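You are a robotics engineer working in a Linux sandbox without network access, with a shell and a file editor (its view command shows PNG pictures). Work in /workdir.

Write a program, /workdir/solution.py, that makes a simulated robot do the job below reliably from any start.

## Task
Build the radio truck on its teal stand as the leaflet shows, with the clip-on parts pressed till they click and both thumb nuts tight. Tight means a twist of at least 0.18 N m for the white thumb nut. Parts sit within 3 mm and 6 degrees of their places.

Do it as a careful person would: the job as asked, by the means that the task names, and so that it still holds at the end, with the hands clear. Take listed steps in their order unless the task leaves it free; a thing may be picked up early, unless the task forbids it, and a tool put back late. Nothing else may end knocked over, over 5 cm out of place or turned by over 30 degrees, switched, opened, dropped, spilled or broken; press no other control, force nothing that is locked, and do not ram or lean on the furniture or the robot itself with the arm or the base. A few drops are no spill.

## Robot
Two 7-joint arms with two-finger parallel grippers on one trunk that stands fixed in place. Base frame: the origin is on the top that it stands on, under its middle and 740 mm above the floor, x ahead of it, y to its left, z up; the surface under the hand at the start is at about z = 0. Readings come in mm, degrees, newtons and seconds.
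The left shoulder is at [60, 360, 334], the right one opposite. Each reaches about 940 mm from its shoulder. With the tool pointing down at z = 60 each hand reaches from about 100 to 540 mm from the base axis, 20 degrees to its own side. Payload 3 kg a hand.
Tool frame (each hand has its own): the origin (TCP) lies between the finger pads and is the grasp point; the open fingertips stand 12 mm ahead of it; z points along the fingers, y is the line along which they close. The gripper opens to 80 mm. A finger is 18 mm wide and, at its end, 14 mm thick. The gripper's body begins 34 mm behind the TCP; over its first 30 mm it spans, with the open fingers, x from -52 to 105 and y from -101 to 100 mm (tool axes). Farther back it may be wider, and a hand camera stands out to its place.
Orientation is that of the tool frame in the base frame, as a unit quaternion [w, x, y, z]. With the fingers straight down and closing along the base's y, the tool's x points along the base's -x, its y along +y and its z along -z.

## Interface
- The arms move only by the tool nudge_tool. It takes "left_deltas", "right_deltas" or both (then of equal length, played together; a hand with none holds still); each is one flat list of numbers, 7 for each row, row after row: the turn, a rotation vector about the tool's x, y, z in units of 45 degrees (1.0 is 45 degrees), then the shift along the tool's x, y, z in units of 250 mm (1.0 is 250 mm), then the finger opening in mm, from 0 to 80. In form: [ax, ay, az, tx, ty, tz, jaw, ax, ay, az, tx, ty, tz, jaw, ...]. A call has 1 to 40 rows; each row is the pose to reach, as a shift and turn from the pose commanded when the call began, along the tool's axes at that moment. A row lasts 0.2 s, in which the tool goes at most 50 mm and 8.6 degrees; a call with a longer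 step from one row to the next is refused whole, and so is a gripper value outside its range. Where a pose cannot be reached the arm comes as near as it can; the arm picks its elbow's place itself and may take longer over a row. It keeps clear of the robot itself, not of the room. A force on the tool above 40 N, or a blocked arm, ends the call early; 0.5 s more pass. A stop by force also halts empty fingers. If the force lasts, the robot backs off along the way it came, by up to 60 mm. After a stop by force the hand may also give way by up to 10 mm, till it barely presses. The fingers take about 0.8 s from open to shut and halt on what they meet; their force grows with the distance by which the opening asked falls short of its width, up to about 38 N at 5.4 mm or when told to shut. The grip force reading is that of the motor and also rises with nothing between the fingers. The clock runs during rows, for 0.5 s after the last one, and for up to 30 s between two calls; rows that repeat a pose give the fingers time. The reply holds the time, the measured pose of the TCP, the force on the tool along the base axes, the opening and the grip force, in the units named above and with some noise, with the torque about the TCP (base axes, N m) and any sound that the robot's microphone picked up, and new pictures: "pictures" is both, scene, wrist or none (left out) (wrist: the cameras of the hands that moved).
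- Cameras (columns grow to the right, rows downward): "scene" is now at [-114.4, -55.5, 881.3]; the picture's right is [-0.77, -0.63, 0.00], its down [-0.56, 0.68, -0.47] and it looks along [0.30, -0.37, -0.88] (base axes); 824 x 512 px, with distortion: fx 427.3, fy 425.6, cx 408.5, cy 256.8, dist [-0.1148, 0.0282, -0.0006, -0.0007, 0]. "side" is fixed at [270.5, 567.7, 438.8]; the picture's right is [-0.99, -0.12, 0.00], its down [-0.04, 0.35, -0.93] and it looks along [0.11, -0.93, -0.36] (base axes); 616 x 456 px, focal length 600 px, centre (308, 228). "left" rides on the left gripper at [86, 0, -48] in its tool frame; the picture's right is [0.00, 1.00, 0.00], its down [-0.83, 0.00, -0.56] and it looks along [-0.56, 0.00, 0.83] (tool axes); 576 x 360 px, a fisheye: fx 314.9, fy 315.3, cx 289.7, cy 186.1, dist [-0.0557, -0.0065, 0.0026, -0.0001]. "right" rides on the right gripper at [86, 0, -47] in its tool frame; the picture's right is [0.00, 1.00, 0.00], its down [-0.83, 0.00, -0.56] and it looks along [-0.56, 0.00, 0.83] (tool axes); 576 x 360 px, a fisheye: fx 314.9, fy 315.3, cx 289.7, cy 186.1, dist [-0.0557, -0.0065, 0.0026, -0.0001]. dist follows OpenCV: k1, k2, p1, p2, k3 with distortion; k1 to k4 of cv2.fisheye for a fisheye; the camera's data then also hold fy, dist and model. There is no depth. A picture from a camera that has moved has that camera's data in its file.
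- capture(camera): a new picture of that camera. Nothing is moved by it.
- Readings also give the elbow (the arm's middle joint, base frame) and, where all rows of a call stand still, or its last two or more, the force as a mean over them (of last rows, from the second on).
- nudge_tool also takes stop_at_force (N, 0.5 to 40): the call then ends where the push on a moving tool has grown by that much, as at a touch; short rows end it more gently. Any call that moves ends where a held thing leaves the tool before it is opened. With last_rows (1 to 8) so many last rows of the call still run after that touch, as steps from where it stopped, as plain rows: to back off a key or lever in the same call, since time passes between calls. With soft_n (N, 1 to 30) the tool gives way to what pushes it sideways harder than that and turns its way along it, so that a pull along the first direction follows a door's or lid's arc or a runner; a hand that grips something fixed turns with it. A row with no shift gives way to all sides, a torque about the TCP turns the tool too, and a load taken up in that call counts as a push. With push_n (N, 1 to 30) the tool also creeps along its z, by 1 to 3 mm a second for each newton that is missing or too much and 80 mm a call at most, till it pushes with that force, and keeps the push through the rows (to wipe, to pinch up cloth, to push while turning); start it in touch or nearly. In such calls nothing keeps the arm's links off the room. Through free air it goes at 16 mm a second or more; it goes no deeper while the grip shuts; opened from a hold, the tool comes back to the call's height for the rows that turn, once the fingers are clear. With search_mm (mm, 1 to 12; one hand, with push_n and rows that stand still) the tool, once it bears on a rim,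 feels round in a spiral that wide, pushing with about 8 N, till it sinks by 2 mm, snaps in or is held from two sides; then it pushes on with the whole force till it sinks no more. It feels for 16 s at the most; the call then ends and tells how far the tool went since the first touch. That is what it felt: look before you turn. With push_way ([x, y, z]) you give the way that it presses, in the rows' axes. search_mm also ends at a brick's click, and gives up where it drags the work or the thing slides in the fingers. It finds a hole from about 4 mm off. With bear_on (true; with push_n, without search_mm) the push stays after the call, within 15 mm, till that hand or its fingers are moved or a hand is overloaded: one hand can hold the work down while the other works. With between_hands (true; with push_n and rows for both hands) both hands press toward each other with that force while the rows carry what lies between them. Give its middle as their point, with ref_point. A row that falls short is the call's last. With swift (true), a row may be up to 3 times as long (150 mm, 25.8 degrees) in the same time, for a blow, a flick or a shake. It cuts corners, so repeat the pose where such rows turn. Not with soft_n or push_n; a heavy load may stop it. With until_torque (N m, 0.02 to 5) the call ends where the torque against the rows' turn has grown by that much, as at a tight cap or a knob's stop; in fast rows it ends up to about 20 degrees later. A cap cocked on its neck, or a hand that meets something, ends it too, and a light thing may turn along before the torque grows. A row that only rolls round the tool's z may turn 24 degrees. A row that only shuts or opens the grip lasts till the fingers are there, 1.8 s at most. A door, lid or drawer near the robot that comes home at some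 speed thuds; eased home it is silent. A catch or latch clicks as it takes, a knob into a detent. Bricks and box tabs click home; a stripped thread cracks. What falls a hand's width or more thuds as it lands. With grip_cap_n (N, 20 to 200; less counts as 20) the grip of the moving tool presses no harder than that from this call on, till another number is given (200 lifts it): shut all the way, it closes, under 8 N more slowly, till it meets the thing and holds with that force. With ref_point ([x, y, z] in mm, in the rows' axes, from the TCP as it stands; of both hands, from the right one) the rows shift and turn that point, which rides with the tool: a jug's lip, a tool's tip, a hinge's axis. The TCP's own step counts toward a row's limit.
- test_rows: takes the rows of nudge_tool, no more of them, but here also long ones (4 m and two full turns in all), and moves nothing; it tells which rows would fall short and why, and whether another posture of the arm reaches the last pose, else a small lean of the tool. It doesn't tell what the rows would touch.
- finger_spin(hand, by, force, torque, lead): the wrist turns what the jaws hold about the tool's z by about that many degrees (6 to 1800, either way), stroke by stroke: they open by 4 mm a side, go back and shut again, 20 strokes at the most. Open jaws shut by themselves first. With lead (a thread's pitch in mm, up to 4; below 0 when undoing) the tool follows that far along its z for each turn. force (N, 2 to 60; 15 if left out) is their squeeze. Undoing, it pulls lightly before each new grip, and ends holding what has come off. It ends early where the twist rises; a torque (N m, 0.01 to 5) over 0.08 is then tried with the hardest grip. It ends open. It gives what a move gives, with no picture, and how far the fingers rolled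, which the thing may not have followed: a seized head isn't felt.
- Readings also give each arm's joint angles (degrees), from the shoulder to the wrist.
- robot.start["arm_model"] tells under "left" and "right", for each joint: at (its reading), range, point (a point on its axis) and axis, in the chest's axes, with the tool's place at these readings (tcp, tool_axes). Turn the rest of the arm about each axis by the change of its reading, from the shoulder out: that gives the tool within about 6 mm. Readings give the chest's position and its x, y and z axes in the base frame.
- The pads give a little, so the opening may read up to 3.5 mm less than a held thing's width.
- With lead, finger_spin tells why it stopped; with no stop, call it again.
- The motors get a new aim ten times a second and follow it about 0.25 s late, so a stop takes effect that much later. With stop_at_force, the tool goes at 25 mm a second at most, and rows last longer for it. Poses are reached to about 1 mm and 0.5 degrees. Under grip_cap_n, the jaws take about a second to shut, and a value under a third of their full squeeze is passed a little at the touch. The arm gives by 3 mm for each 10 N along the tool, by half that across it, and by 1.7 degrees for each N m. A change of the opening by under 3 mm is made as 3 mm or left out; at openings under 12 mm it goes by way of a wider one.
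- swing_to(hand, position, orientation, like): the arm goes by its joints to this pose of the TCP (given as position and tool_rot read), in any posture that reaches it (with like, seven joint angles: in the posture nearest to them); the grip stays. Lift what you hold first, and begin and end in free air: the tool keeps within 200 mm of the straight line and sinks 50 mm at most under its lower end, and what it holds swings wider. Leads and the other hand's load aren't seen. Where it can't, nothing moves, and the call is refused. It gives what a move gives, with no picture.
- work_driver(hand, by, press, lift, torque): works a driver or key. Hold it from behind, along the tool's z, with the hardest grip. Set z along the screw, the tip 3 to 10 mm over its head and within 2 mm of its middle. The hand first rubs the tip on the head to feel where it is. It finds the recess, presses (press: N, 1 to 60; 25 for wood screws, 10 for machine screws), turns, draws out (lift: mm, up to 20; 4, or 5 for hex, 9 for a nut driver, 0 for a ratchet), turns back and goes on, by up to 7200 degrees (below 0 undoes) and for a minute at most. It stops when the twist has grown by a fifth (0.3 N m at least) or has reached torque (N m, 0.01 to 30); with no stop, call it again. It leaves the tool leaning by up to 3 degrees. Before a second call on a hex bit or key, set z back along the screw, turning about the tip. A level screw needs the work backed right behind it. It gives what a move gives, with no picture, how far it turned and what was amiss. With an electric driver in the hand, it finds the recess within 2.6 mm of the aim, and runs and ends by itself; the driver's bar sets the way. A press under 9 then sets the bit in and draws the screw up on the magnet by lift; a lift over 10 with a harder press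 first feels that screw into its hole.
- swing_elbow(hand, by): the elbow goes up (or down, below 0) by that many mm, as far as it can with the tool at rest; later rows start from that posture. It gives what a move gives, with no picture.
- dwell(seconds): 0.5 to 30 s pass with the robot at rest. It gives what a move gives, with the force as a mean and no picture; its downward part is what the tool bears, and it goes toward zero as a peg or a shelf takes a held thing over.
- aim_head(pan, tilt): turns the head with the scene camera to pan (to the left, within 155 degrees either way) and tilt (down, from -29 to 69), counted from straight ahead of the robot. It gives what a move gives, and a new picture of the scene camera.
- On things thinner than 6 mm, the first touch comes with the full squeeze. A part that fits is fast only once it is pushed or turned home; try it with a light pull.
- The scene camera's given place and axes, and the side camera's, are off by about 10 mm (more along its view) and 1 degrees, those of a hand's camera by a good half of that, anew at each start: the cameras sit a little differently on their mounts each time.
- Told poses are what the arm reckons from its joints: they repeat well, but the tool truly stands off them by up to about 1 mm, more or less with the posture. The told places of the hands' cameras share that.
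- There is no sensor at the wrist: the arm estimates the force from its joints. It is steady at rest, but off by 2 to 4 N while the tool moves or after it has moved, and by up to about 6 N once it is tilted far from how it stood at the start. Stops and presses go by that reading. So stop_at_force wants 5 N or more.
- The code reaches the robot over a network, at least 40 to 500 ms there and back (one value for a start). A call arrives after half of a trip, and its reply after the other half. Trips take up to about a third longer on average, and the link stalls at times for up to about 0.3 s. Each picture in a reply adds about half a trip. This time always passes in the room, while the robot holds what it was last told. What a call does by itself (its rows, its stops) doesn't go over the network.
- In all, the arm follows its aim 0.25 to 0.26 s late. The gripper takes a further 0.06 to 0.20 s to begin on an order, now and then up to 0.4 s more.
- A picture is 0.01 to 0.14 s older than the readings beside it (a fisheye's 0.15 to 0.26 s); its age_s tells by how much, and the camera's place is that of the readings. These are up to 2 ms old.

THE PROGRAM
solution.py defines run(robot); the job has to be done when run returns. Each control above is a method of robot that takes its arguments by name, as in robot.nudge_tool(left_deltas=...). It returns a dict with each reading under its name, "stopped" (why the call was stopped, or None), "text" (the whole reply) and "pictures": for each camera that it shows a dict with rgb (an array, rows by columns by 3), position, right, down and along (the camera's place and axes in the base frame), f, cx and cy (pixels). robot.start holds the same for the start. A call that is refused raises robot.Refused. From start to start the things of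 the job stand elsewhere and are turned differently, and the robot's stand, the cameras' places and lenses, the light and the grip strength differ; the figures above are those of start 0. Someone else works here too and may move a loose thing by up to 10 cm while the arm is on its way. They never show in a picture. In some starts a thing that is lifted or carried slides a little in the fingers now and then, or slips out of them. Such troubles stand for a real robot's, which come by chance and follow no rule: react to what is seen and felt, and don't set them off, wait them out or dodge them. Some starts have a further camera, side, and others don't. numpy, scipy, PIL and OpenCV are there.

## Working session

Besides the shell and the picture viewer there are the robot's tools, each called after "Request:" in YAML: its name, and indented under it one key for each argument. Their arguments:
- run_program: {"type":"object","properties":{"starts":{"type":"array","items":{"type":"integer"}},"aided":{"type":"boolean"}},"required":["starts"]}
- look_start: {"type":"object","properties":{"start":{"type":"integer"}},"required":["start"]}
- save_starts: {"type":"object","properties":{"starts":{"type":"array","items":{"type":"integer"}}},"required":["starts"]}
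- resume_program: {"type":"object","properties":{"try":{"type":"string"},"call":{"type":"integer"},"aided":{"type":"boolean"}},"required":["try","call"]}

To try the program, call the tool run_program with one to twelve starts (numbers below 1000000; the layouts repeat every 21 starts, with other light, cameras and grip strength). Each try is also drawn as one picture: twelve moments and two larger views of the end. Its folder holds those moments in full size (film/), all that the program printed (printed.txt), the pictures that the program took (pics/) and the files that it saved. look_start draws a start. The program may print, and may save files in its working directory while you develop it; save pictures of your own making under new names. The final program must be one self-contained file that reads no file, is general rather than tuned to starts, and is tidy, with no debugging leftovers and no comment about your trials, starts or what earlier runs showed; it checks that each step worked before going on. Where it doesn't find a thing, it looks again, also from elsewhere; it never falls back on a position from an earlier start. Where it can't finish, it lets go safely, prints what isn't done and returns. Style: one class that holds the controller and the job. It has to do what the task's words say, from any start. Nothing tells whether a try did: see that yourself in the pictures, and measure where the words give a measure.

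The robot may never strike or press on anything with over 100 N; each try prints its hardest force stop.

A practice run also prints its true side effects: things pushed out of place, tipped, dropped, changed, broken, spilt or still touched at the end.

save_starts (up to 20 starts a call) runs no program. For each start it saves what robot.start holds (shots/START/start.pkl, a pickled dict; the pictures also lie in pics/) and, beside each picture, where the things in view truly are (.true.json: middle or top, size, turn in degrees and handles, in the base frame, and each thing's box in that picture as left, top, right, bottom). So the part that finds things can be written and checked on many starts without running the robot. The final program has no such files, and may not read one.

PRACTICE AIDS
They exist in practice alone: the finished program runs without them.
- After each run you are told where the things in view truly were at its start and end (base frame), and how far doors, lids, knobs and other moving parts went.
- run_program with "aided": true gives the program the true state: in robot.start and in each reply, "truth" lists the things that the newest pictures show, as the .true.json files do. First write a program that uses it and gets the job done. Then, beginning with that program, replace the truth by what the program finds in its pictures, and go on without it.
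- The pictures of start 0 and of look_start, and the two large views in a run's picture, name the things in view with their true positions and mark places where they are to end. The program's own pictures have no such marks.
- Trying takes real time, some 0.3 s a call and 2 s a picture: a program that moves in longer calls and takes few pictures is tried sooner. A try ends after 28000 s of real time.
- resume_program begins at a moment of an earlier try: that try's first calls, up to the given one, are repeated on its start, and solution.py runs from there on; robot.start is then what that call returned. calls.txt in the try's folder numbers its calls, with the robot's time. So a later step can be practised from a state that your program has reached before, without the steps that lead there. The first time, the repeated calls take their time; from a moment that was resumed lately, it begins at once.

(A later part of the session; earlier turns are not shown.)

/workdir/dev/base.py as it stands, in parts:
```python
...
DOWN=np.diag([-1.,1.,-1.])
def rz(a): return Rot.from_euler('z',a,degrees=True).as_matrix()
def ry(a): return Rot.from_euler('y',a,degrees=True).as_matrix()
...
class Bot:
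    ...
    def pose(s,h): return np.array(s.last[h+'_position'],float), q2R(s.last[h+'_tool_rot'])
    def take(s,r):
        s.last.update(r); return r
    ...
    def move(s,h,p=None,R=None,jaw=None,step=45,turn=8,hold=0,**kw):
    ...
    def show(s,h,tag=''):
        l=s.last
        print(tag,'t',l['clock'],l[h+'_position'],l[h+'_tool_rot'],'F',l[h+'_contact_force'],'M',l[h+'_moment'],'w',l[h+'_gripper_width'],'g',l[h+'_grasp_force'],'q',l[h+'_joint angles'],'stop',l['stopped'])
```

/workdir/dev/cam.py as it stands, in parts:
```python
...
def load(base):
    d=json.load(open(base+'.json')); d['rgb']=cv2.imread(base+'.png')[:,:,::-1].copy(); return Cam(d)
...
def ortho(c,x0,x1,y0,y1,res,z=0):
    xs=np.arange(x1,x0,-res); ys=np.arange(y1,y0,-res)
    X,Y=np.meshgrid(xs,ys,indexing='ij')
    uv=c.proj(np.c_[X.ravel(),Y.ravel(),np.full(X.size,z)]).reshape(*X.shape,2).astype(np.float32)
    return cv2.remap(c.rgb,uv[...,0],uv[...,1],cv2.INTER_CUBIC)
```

View /workdir/m1.png

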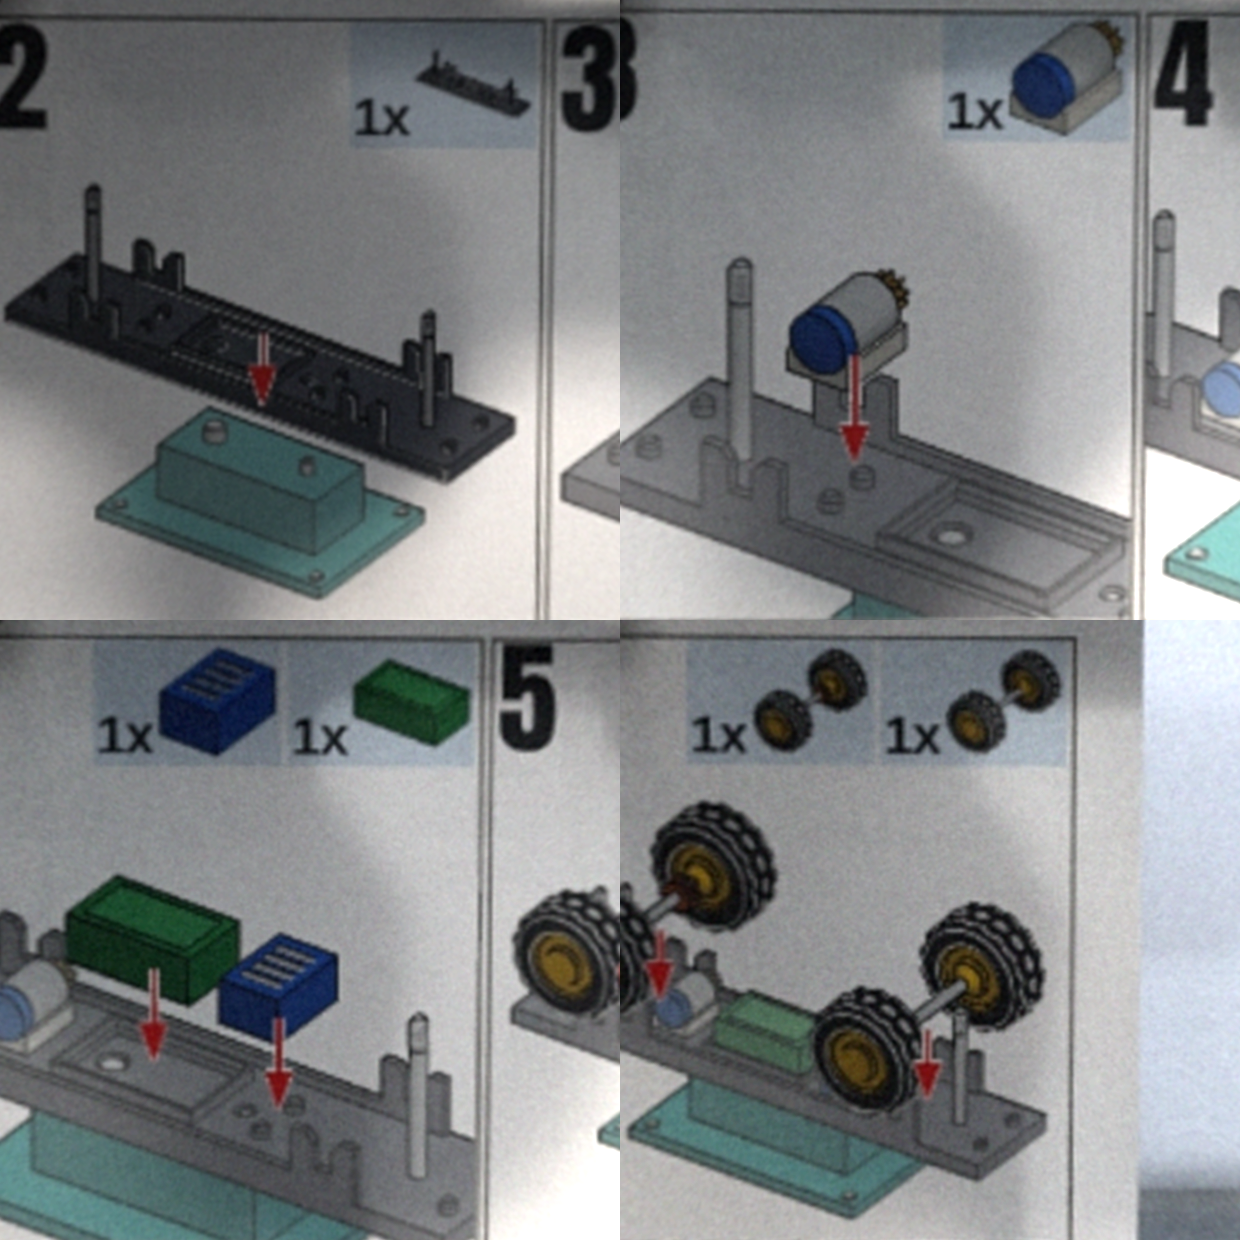

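View /workdir/m2.png

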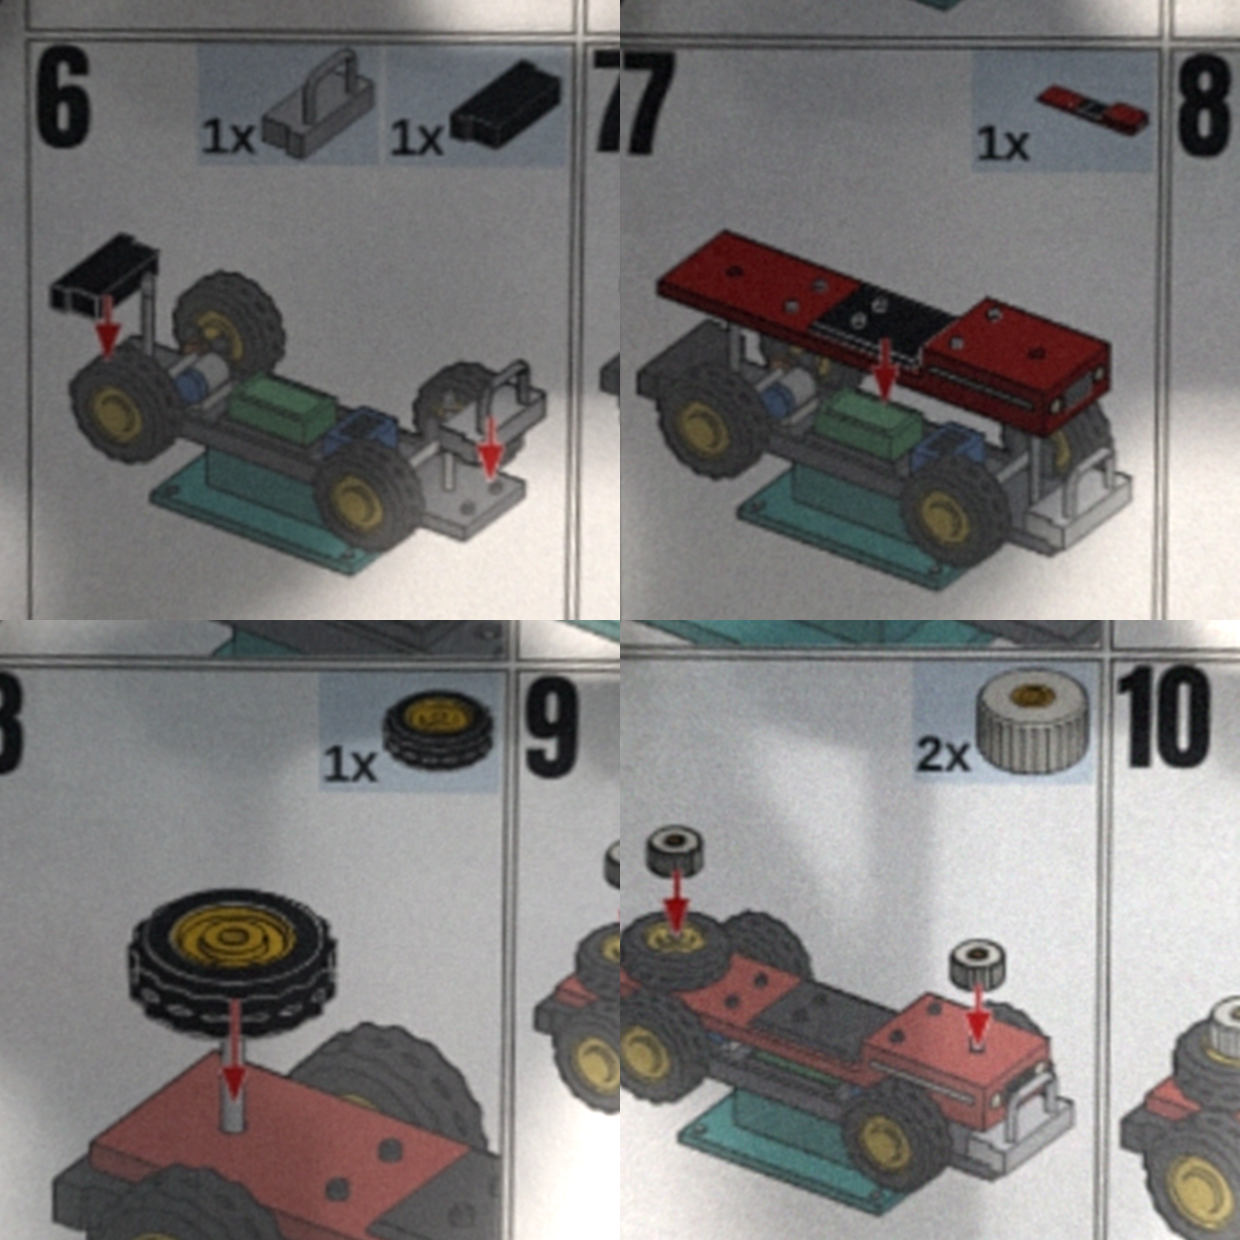

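View /workdir/m3.png

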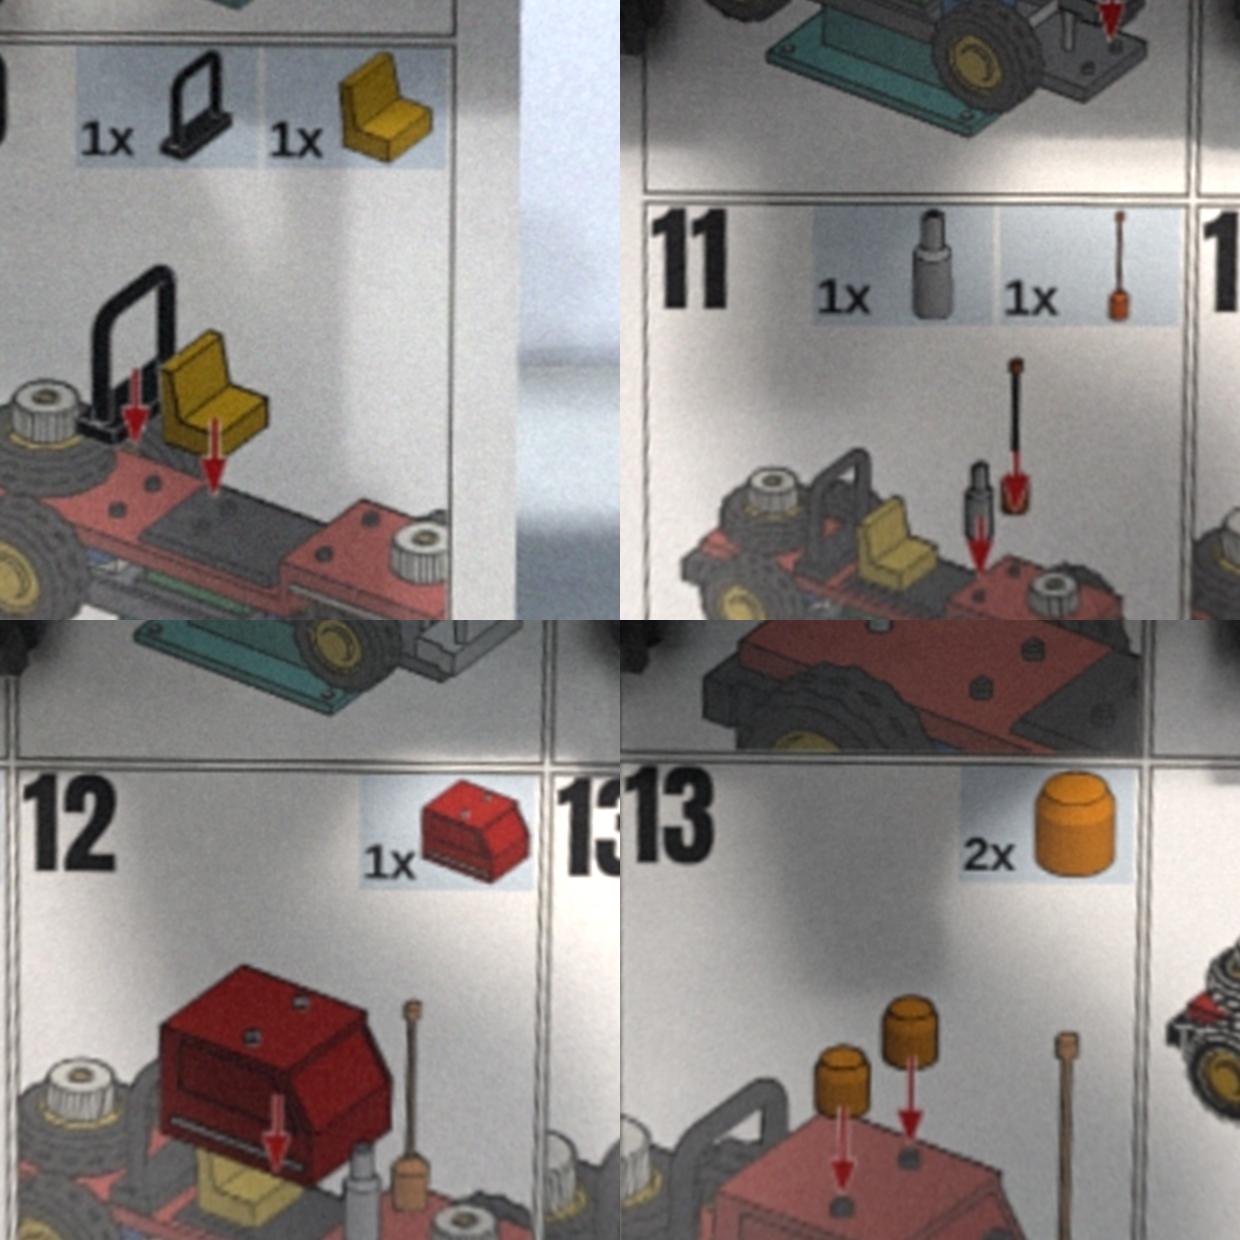

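View /workdir/m4.png

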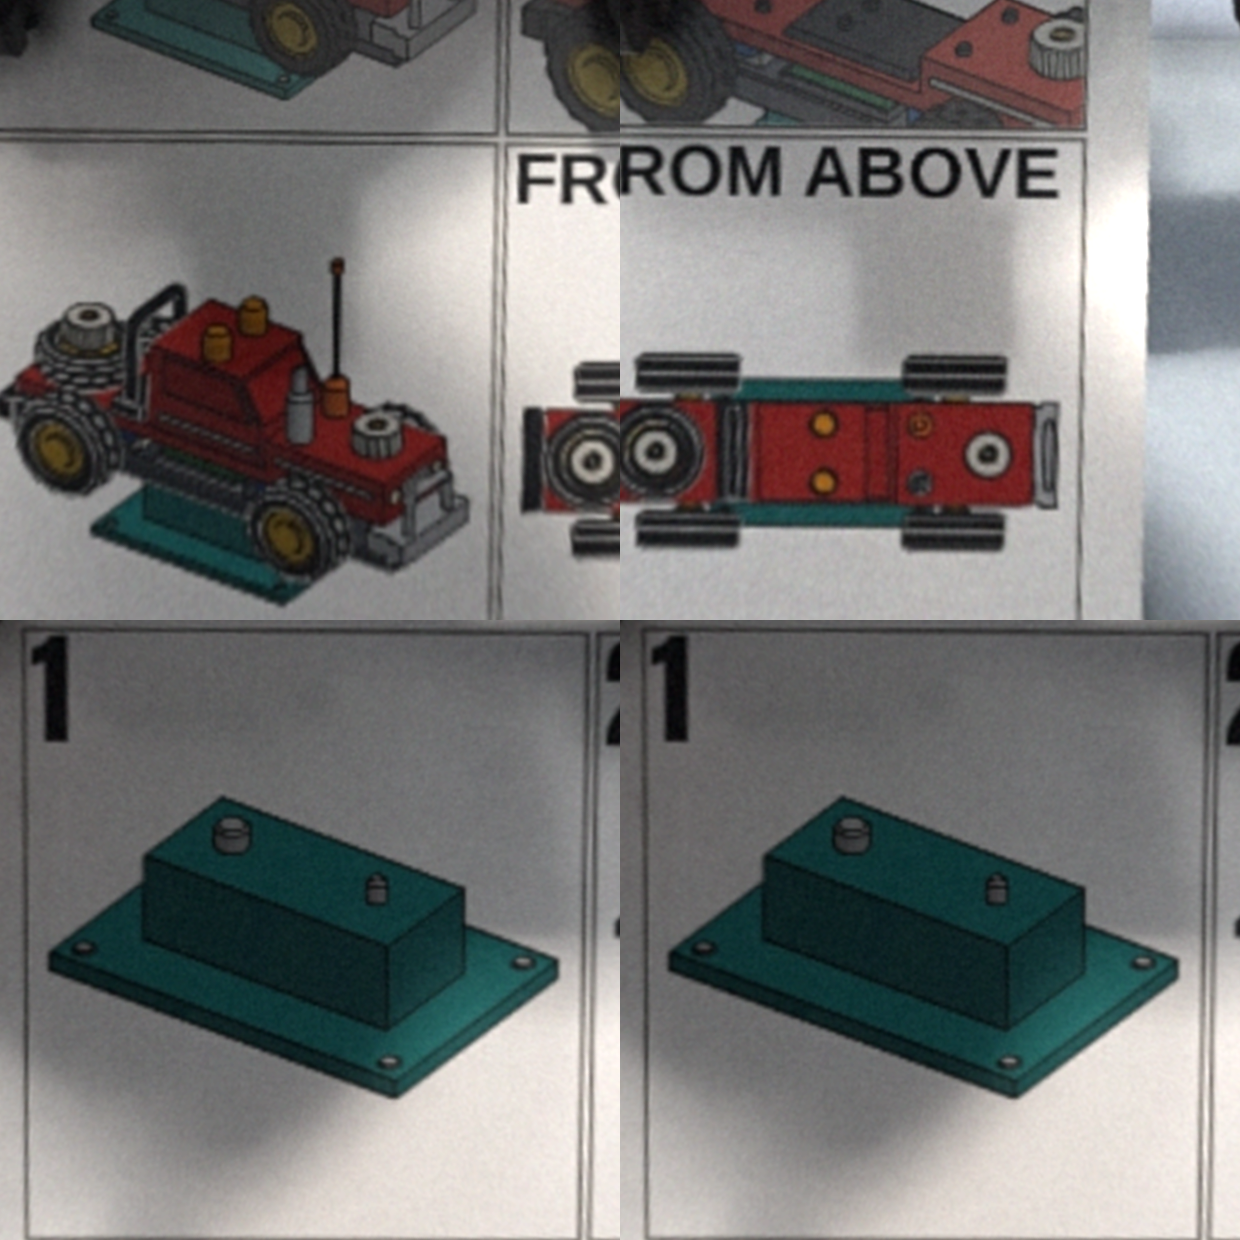

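```bash
cd /workdir/dev; cat > lay.py <<'EOF'
import json,collections,numpy as np
def things(s):
    th={}
    for c in ['scene','right','left','side']:
        try: d=json.load(open(f'/workdir/shots/{s}/pics/000_{c}.true.json'))
        except: continue
        for t in d['things']: th[(t['name'],tuple(t['centre']))]=t
    return list(th.values())
if __name__=='__main__':
    D=collections.defaultdict(list)
    for s in range(20):
        for t in things(s): D[t['name']].append((s,t))
    for n,l in D.items():
        c=np.array([t['centre'] for s,t in l])
        print(n,len(l),set(tuple(t['size']) for s,t in l),'x',c[:,0].min(),c[:,0].max(),'y',c[:,1].min(),c[:,1].max(),'z',set(c[:,2]),'tilt',sorted(set(t['tilt'] for s,t in l)))
        print('    ',' '.join('%d:(%d,%d,%d)'%(s,*t['centre'][:2],t['yaw']) for s,t in l))
EOF
python3 lay.py
python3 -c "
from cam import *
for k in range(2):
  ims=[]
  for s in range(k*10,k*10+10):
    c=load(f'../shots/{s}/pics/000_scene'); im=ortho(c,-20,720,-850,520,2.0)[:,:,::-1].copy()
    im=np.clip(im*1.4,0,255).astype(np.uint8)
    cv2.putText(im,str(s),(5,25),0,0.9,(0,255,255),2); ims.append(im)
  cv2.imwrite(f'../m{k+1}.png',np.vstack([np.hstack(ims[i:i+2]) for i in range(0,10,2)]))
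"
```

```text
truck chassis 20 {(236.0, 52.0, 65.0)} x 101.0 255.0 y -658.0 -143.0 z {np.float64(33.0)} tilt [0]
     0:(148,-654,62) 1:(195,-251,110) 2:(126,-189,5) 3:(255,-206,89) 4:(166,-658,180) 5:(196,-569,93) 6:(202,-655,96) 7:(221,-369,86) 8:(230,-303,-91) 9:(205,-317,-81) 10:(247,-359,-81) 11:(224,-277,-93) 12:(240,-313,82) 13:(231,-329,-91) 14:(207,-367,-89) 15:(235,-394,-91) 16:(238,-389,88) 17:(201,-204,-106) 18:(140,-143,59) 19:(101,-175,-44)
truck battery 20 {(46.0, 27.0, 17.0)} x 118.0 550.0 y -383.0 334.0 z {np.float64(9.0)} tilt [0]
     0:(476,-225,69) 1:(469,296,-65) 2:(526,-225,148) 3:(454,-135,172) 4:(265,-238,-78) 5:(383,-135,-69) 6:(153,54,-68) 7:(457,-67,116) 8:(180,-58,21) 9:(422,42,133) 10:(477,31,41) 11:(404,222,9) 12:(497,334,21) 13:(422,-165,52) 14:(230,4,-120) 15:(442,-383,1) 16:(118,-103,-162) 17:(448,-68,-159) 18:(390,34,-126) 19:(550,240,-133)
plain axle 20 {(56.0, 108.0, 55.0)} x 39.0 510.0 y -236.0 294.0 z {np.float64(27.0), np.float64(28.0)} tilt [0, 24, 74]
     0:(259,-236,0) 1:(124,156,-150) 2:(311,117,-99) 3:(510,281,166) 4:(115,-195,-36) 5:(283,-15,117) 6:(433,15,47) 7:(297,61,-55) 8:(39,136,-71) 9:(120,11,-172) 10:(358,174,178) 11:(250,128,-9) 12:(152,119,-77) 13:(438,19,-91) 14:(152,147,-75) 15:(243,163,0) 16:(305,-81,23) 17:(207,171,-135) 18:(311,294,-175) 19:(285,256,-86)
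geared axle 20 {(56.0, 108.0, 55.0)} x 15.0 453.0 y -164.0 282.0 z {np.float64(27.0)} tilt [0]
     0:(355,-148,-10) 1:(359,279,-130) 2:(242,260,122) 3:(220,255,111) 4:(153,-10,-86) 5:(158,49,-22) 6:(15,-164,133) 7:(132,-91,37) 8:(401,226,156) 9:(316,190,17) 10:(119,196,22) 11:(241,248,-73) 12:(375,235,4) 13:(111,129,-174) 14:(227,248,-103) 15:(453,249,-36) 16:(118,87,61) 17:(387,282,-91) 18:(165,223,112) 19:(121,116,-153)
truck body 20 {(230.0, 56.0, 36.0)} x 286.0 424.0 y -592.0 -249.0 z {np.float64(18.0)} tilt [0]
     0:(342,-565,-103) 1:(342,-358,83) 2:(424,-343,0) 3:(352,-249,-96) 4:(353,-592,-88) 5:(286,-488,-86) 6:(291,-527,-92) 7:(321,-264,-79) 8:(304,-407,90) 9:(332,-323,-91) 10:(346,-268,-91) 11:(316,-307,-86) 12:(335,-289,-90) 13:(334,-428,-97) 14:(351,-433,92) 15:(335,-339,-90) 16:(382,-440,-108) 17:(324,-278,-88) 18:(325,-344,79) 19:(314,-388,-65)
spare wheel 20 {(54.0, 54.0, 18.0)} x 221.0 519.0 y -148.0 310.0 z {np.float64(9.0)} tilt [0]
     0:(494,17,78) 1:(403,153,-148) 2:(465,85,72) 3:(393,221,73) 4:(356,-143,-108) 5:(410,3,-165) 6:(282,-54,-122) 7:(230,279,-154) 8:(519,288,65) 9:(221,82,-166) 10:(500,310,-143) 11:(485,300,122) 12:(413,118,69) 13:(236,-23,-18) 14:(454,-148,-150) 15:(318,102,2) 16:(228,32,92) 17:(322,183,-76) 18:(376,111,-9) 19:(402,190,25)
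truck motor 20 {(18.0, 33.0, 20.0)} x 87.0 594.0 y -420.0 253.0 z {np.float64(10.0)} tilt [0]
     0:(412,-339,166) 1:(425,62,23) 2:(427,-35,27) 3:(87,35,-165) 4:(311,-420,145) 5:(431,75,-73) 6:(369,-346,140) 7:(422,240,-116) 8:(145,105,-139) 9:(594,245,128) 10:(283,253,130) 11:(365,122,-172) 12:(422,17,97) 13:(412,107,-92) 14:(165,-3,-135) 15:(92,189,-112) 16:(405,-109,-127) 17:(478,67,27) 18:(412,178,22) 19:(259,-79,-171)
radio receiver 20 {(22.0, 32.0, 16.0)} x 64.0 489.0 y -414.0 182.0 z {np.float64(8.0)} tilt [0]
     0:(279,-414,-80) 1:(214,17,114) 2:(398,-188,-156) 3:(471,98,-148) 4:(461,-269,-38) 5:(188,-214,111) 6:(427,-251,105) 7:(305,182,-38) 8:(397,111,-123) 9:(274,-85,102) 10:(125,-32,-87) 11:(399,56,-30) 12:(489,-186,-170) 13:(64,-210,-11) 14:(473,67,91) 15:(242,-89,121) 16:(153,-275,81) 17:(417,-324,-146) 18:(449,62,133) 19:(207,137,101)
truck bumper 20 {(25.0, 58.0, 13.0)} x 94.0 580.0 y -674.0 153.0 z {np.float64(7.0)} tilt [0]
     0:(398,-400,92) 1:(328,-166,-1) 2:(458,-137,147) 3:(488,-226,163) 4:(436,-674,105) 5:(114,-198,174) 6:(161,-99,176) 7:(580,-253,-103) 8:(304,-118,73) 9:(467,-75,-156) 10:(499,-318,161) 11:(453,-15,108) 12:(276,153,166) 13:(473,-283,168) 14:(385,130,-21) 15:(424,-43,64) 16:(94,-213,-130) 17:(477,132,144) 18:(474,-26,7) 19:(327,110,-118)
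bull bar 20 {(25.0, 58.0, 39.0)} x 82.0 620.0 y -656.0 -26.0 z {np.float64(20.0), np.float64(13.0)} tilt [0, 90]
     0:(620,-656,-31) 1:(434,-66,-112) 2:(457,-266,-177) 3:(422,-440,18) 4:(455,-364,163) 5:(247,-304,80) 6:(395,-464,23) 7:(261,-65,-78) 8:(372,-266,-172) 9:(154,-87,-103) 10:(431,-208,91) 11:(582,-306,-31) 12:(82,-176,-137) 13:(614,-448,132) 14:(119,-156,-68) 15:(312,-177,92) 16:(156,-521,27) 17:(205,-26,77) 18:(453,-222,-72) 19:(183,-27,4)
white thumb nut 40 {(26.0, 26.0, 14.0)} x 16.0 487.0 y -521.0 154.0 z {np.float64(7.0)} tilt [0]
     0:(200,-397,59) 0:(465,-383,-6) 1:(402,-2,54) 1:(182,-33,-31) 2:(461,17,-81) 2:(193,-30,180) 3:(113,-71,-133) 3:(388,154,152) 4:(267,-120,158) 4:(178,-295,-82) 5:(434,-273,-2) 5:(214,-366,29) 6:(99,-521,7) 6:(178,-265,-5) 7:(197,8,72) 7:(78,113,-84) 8:(164,-286,40) 8:(73,-109,-24) 9:(23,-123,175) 9:(487,-196,-96) 10:(446,-35,172) 10:(16,-257,1) 11:(121,-62,167) 11:(132,-3,-129) 12:(134,18,-29) 12:(174,-104,88) 13:(481,-117,28) 13:(335,66,-137) 14:(137,64,-40) 14:(468,-24,-145) 15:(58,-142,-18) 15:(253,23,-78) 16:(293,63,-112) 16:(469,-173,52) 17:(107,133,-34) 17:(408,83,-102) 18:(302,121,35) 18:(270,-89,-57) 19:(355,-117,112) 19:(449,-126,-55)
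truck seat 20 {(28.0, 34.0, 33.0)} x 133.0 534.0 y -621.0 -70.0 z {np.float64(17.0)} tilt [0]
     0:(534,-621,-95) 1:(243,-70,-95) 2:(332,-238,17) 3:(339,-95,25) 4:(392,-400,-166) 5:(476,-444,136) 6:(402,-596,-20) 7:(406,-209,-110) 8:(435,-303,48) 9:(429,-167,-172) 10:(325,-107,-168) 11:(353,-477,121) 12:(226,-125,104) 13:(133,-242,-156) 14:(445,-262,69) 15:(506,-240,-176) 16:(464,-285,129) 17:(409,-163,172) 18:(416,-145,-133) 19:(459,-319,-52)
roll bar 20 {(18.0, 54.0, 60.0)} x 119.0 464.0 y -336.0 314.0 z {np.float64(9.0), np.float64(6.0)} tilt [89, 97]
     0:(397,-16,-97) 1:(219,302,157) 2:(449,278,-80) 3:(452,-49,-119) 4:(269,-336,155) 5:(119,-77,80) 6:(397,-176,-167) 7:(439,70,-146) 8:(285,166,140) 9:(421,314,-158) 10:(250,-25,-108) 11:(221,-20,172) 12:(437,-57,62) 13:(348,168,-6) 14:(464,195,-109) 15:(163,154,170) 16:(440,52,-141) 17:(428,8,-19) 18:(457,278,-152) 19:(427,12,-128)
truck aerial 20 {(14.0, 14.0, 92.0)} x 359.0 505.0 y -158.0 260.0 z {np.float64(46.0)} tilt [0]
     0:(433,-158,-67) 1:(469,158,-107) 2:(363,211,-54) 3:(359,88,-95) 4:(395,-39,-95) 5:(486,7,-85) 6:(424,-117,-94) 7:(505,93,-93) 8:(480,65,-84) 9:(477,157,-107) 10:(408,260,-88) 11:(493,156,-96) 12:(470,227,-68) 13:(454,156,-88) 14:(496,127,-104) 15:(417,46,-54) 16:(368,78,-85) 17:(448,187,-70) 18:(468,164,-76) 19:(384,87,-116)
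exhaust stack 20 {(14.0, 14.0, 42.0)} x 104.0 426.0 y -349.0 272.0 z {np.float64(7.0)} tilt [90]
     0:(230,-150,173) 1:(295,126,124) 2:(276,-9,168) 3:(112,-168,-55) 4:(256,3,-177) 5:(381,-349,-49) 6:(224,51,-130) 7:(377,190,-35) 8:(404,-26,56) 9:(126,-139,-6) 10:(259,156,-38) 11:(324,272,-89) 12:(239,-28,-141) 13:(276,108,142) 14:(310,60,175) 15:(426,-114,-44) 16:(379,-281,-121) 17:(104,-10,6) 18:(290,-143,18) 19:(194,263,-89)
```

View /workdir/m1.png

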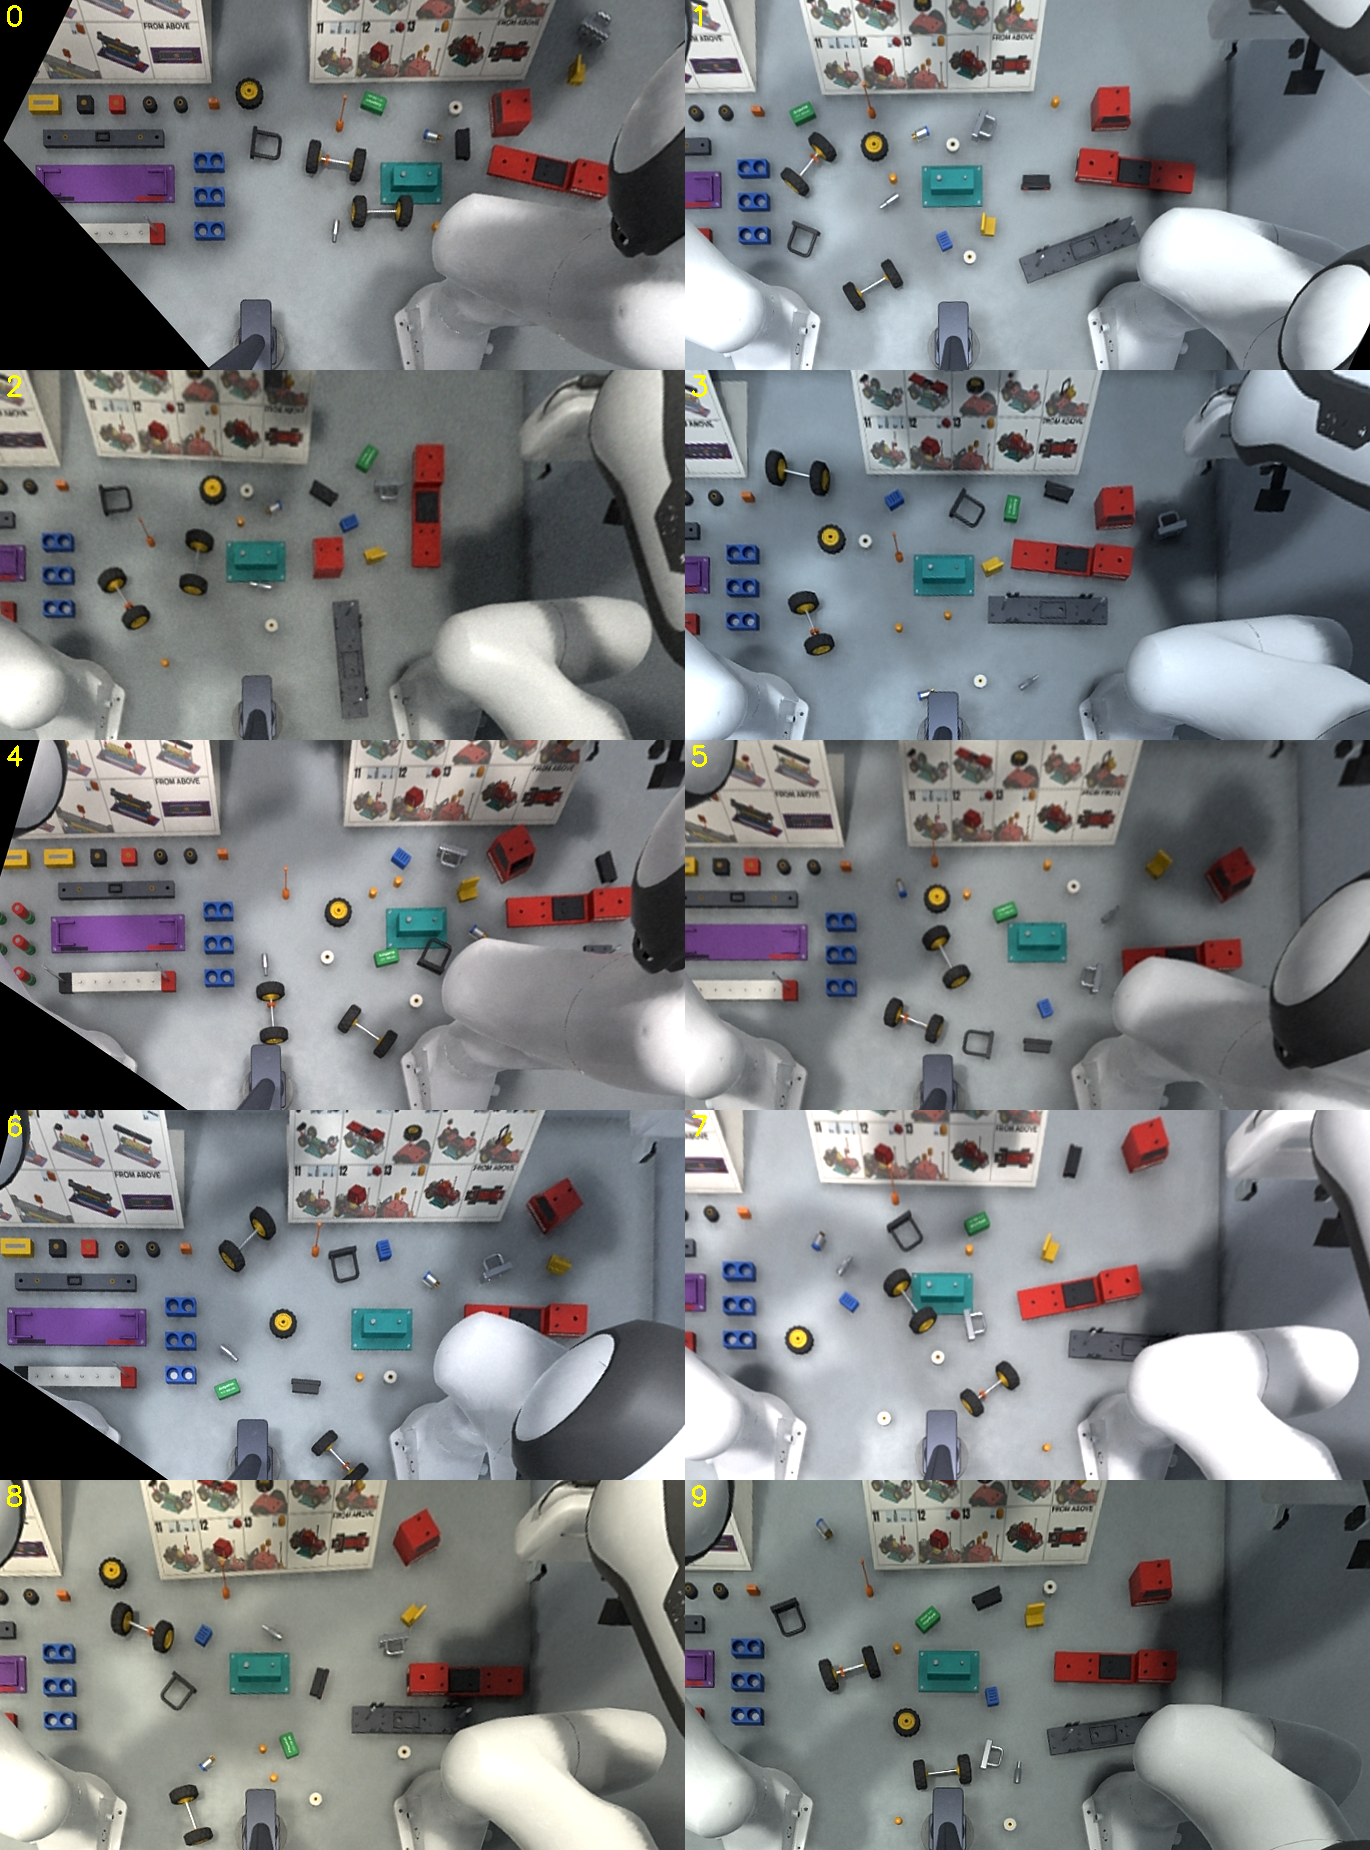

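View /workdir/m2.png

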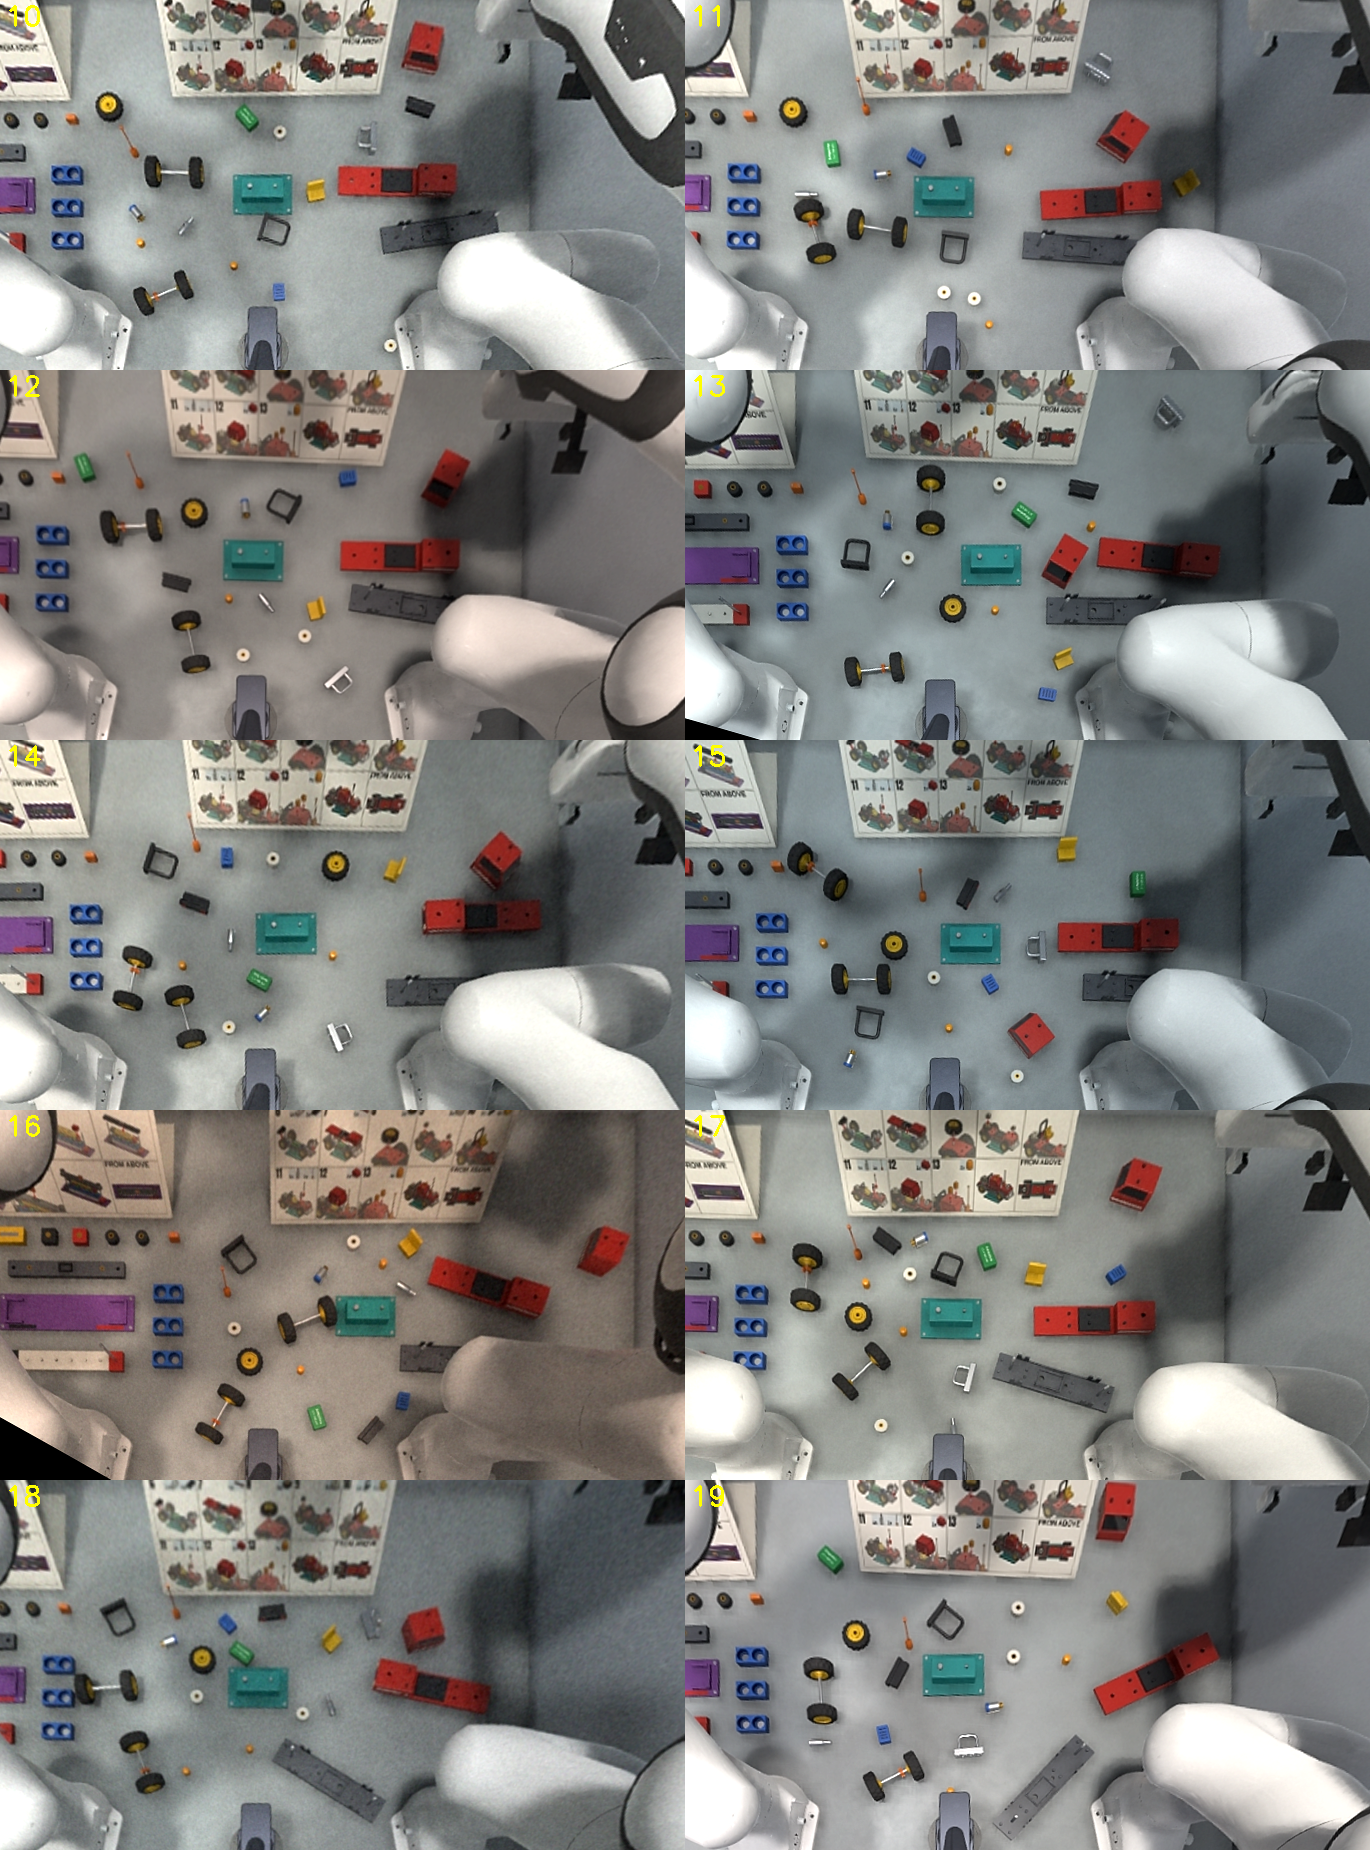

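View /workdir/runs/003_start1/film.png

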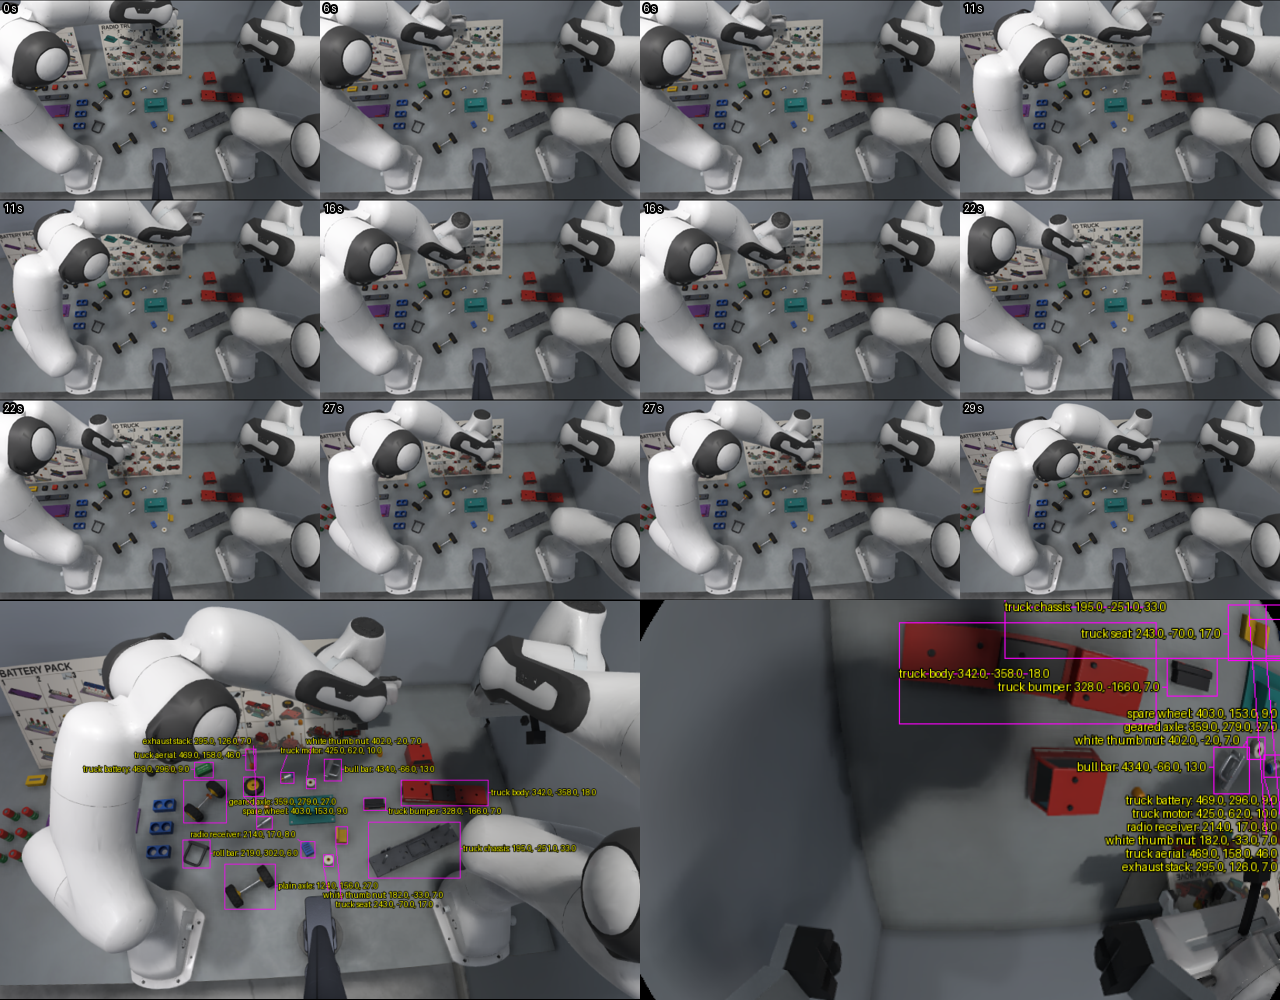

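```bash
cd /workdir; ls -la runs/003_start1/film; python3 -c "
import cv2,glob
for f in sorted(glob.glob('runs/003_start1/film/*.png')): print(f,cv2.imread(f).shape)"
```

```text
total 3084
drwxr-xr-x 2 agent agent   4096 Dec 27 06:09 .
drwxr-xr-x 4 agent agent   4096 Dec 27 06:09 ..
-rw-r--r-- 1 agent agent 268425 Jan  1  1970 00_0s.png
-rw-r--r-- 1 agent agent 263153 Jan  1  1970 01_6s.png
-rw-r--r-- 1 agent agent 263153 Jan  1  1970 02_6s.png
-rw-r--r-- 1 agent agent 262037 Jan  1  1970 03_11s.png
-rw-r--r-- 1 agent agent 262037 Jan  1  1970 04_11s.png
-rw-r--r-- 1 agent agent 254427 Jan  1  1970 05_16s.png
-rw-r--r-- 1 agent agent 254427 Jan  1  1970 06_16s.png
-rw-r--r-- 1 agent agent 260447 Jan  1  1970 07_22s.png
-rw-r--r-- 1 agent agent 260447 Jan  1  1970 08_22s.png
-rw-r--r-- 1 agent agent 257297 Jan  1  1970 09_27s.png
-rw-r--r-- 1 agent agent 257297 Jan  1  1970 10_27s.png
-rw-r--r-- 1 agent agent 264208 Jan  1  1970 11_29s.png
runs/003_start1/film/00_0s.png (400, 640, 3)
runs/003_start1/film/01_6s.png (400, 640, 3)
runs/003_start1/film/02_6s.png (400, 640, 3)
runs/003_start1/film/03_11s.png (400, 640, 3)
runs/003_start1/film/04_11s.png (400, 640, 3)
runs/003_start1/film/05_16s.png (400, 640, 3)
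runs/003_start1/film/06_16s.png (400, 640, 3)
runs/003_start1/film/07_22s.png (400, 640, 3)
runs/003_start1/film/08_22s.png (400, 640, 3)
runs/003_start1/film/09_27s.png (400, 640, 3)
runs/003_start1/film/10_27s.png (400, 640, 3)
runs/003_start1/film/11_29s.png (400, 640, 3)
```

```bash
cd /workdir/dev; cat > ../solution.py <<'EOF'
import sys, os, pickle, time
sys.path.insert(0,'/workdir/dev')
from base import *
LOG=[]
def run(robot):
    b=Bot(robot); t0=time.time()
    def shot(h,tag):
        r=b.move(h,hold=1,pictures='wrist') if 0 else b.take(robot.capture(camera=h))
        LOG.append(dict(tag=tag,hand=h,pic=r['pictures'][h],pose=b.pose(h),q=b.last[h+'_joint angles'],w=b.last[h+'_gripper_width']))
    def view(h,t,yaw,dist,tilt=0,tag=''):
        R=rz(yaw)@ry(tilt)@DOWN
        look=R@np.array([-0.562,0,0.827])
        p=np.array(t)-look*dist-R@np.array([86,0,-48])
        r=b.move(h,p,R,hold=2)
        if r['stopped']: b.show(h,tag)
        shot(h,tag)
    # hand pictures
    b.move('left',[400,150,300])
    b.move('right',[330,-200,300])
    for h,o,sg in (('left','right',1),('right','left',-1)):
        b.move(o,[300,-420*sg,330],DOWN)
        b.move(h,[330,0,250],DOWN)
        for yaw,dist,tilt in [(0,260,0),(0,200,0),(50,220,0),(100,220,0),(-50,220,0),(-100,220,0),(0,200,25),(0,300,-10),(0,170,15)]:
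            view(h,[330,0,0],yaw,dist,tilt,'cal')
        b.move(h,[330,0,250],DOWN)
        for j in (60,40,20,0,80):
            b.move(h,jaw=j,hold=5); shot(h,'jaw')
    print(time.time()-t0)
    print(b.last['text'])
    pickle.dump(LOG,open('log.pkl','wb'))
EOF
```

```text
(no output)
```

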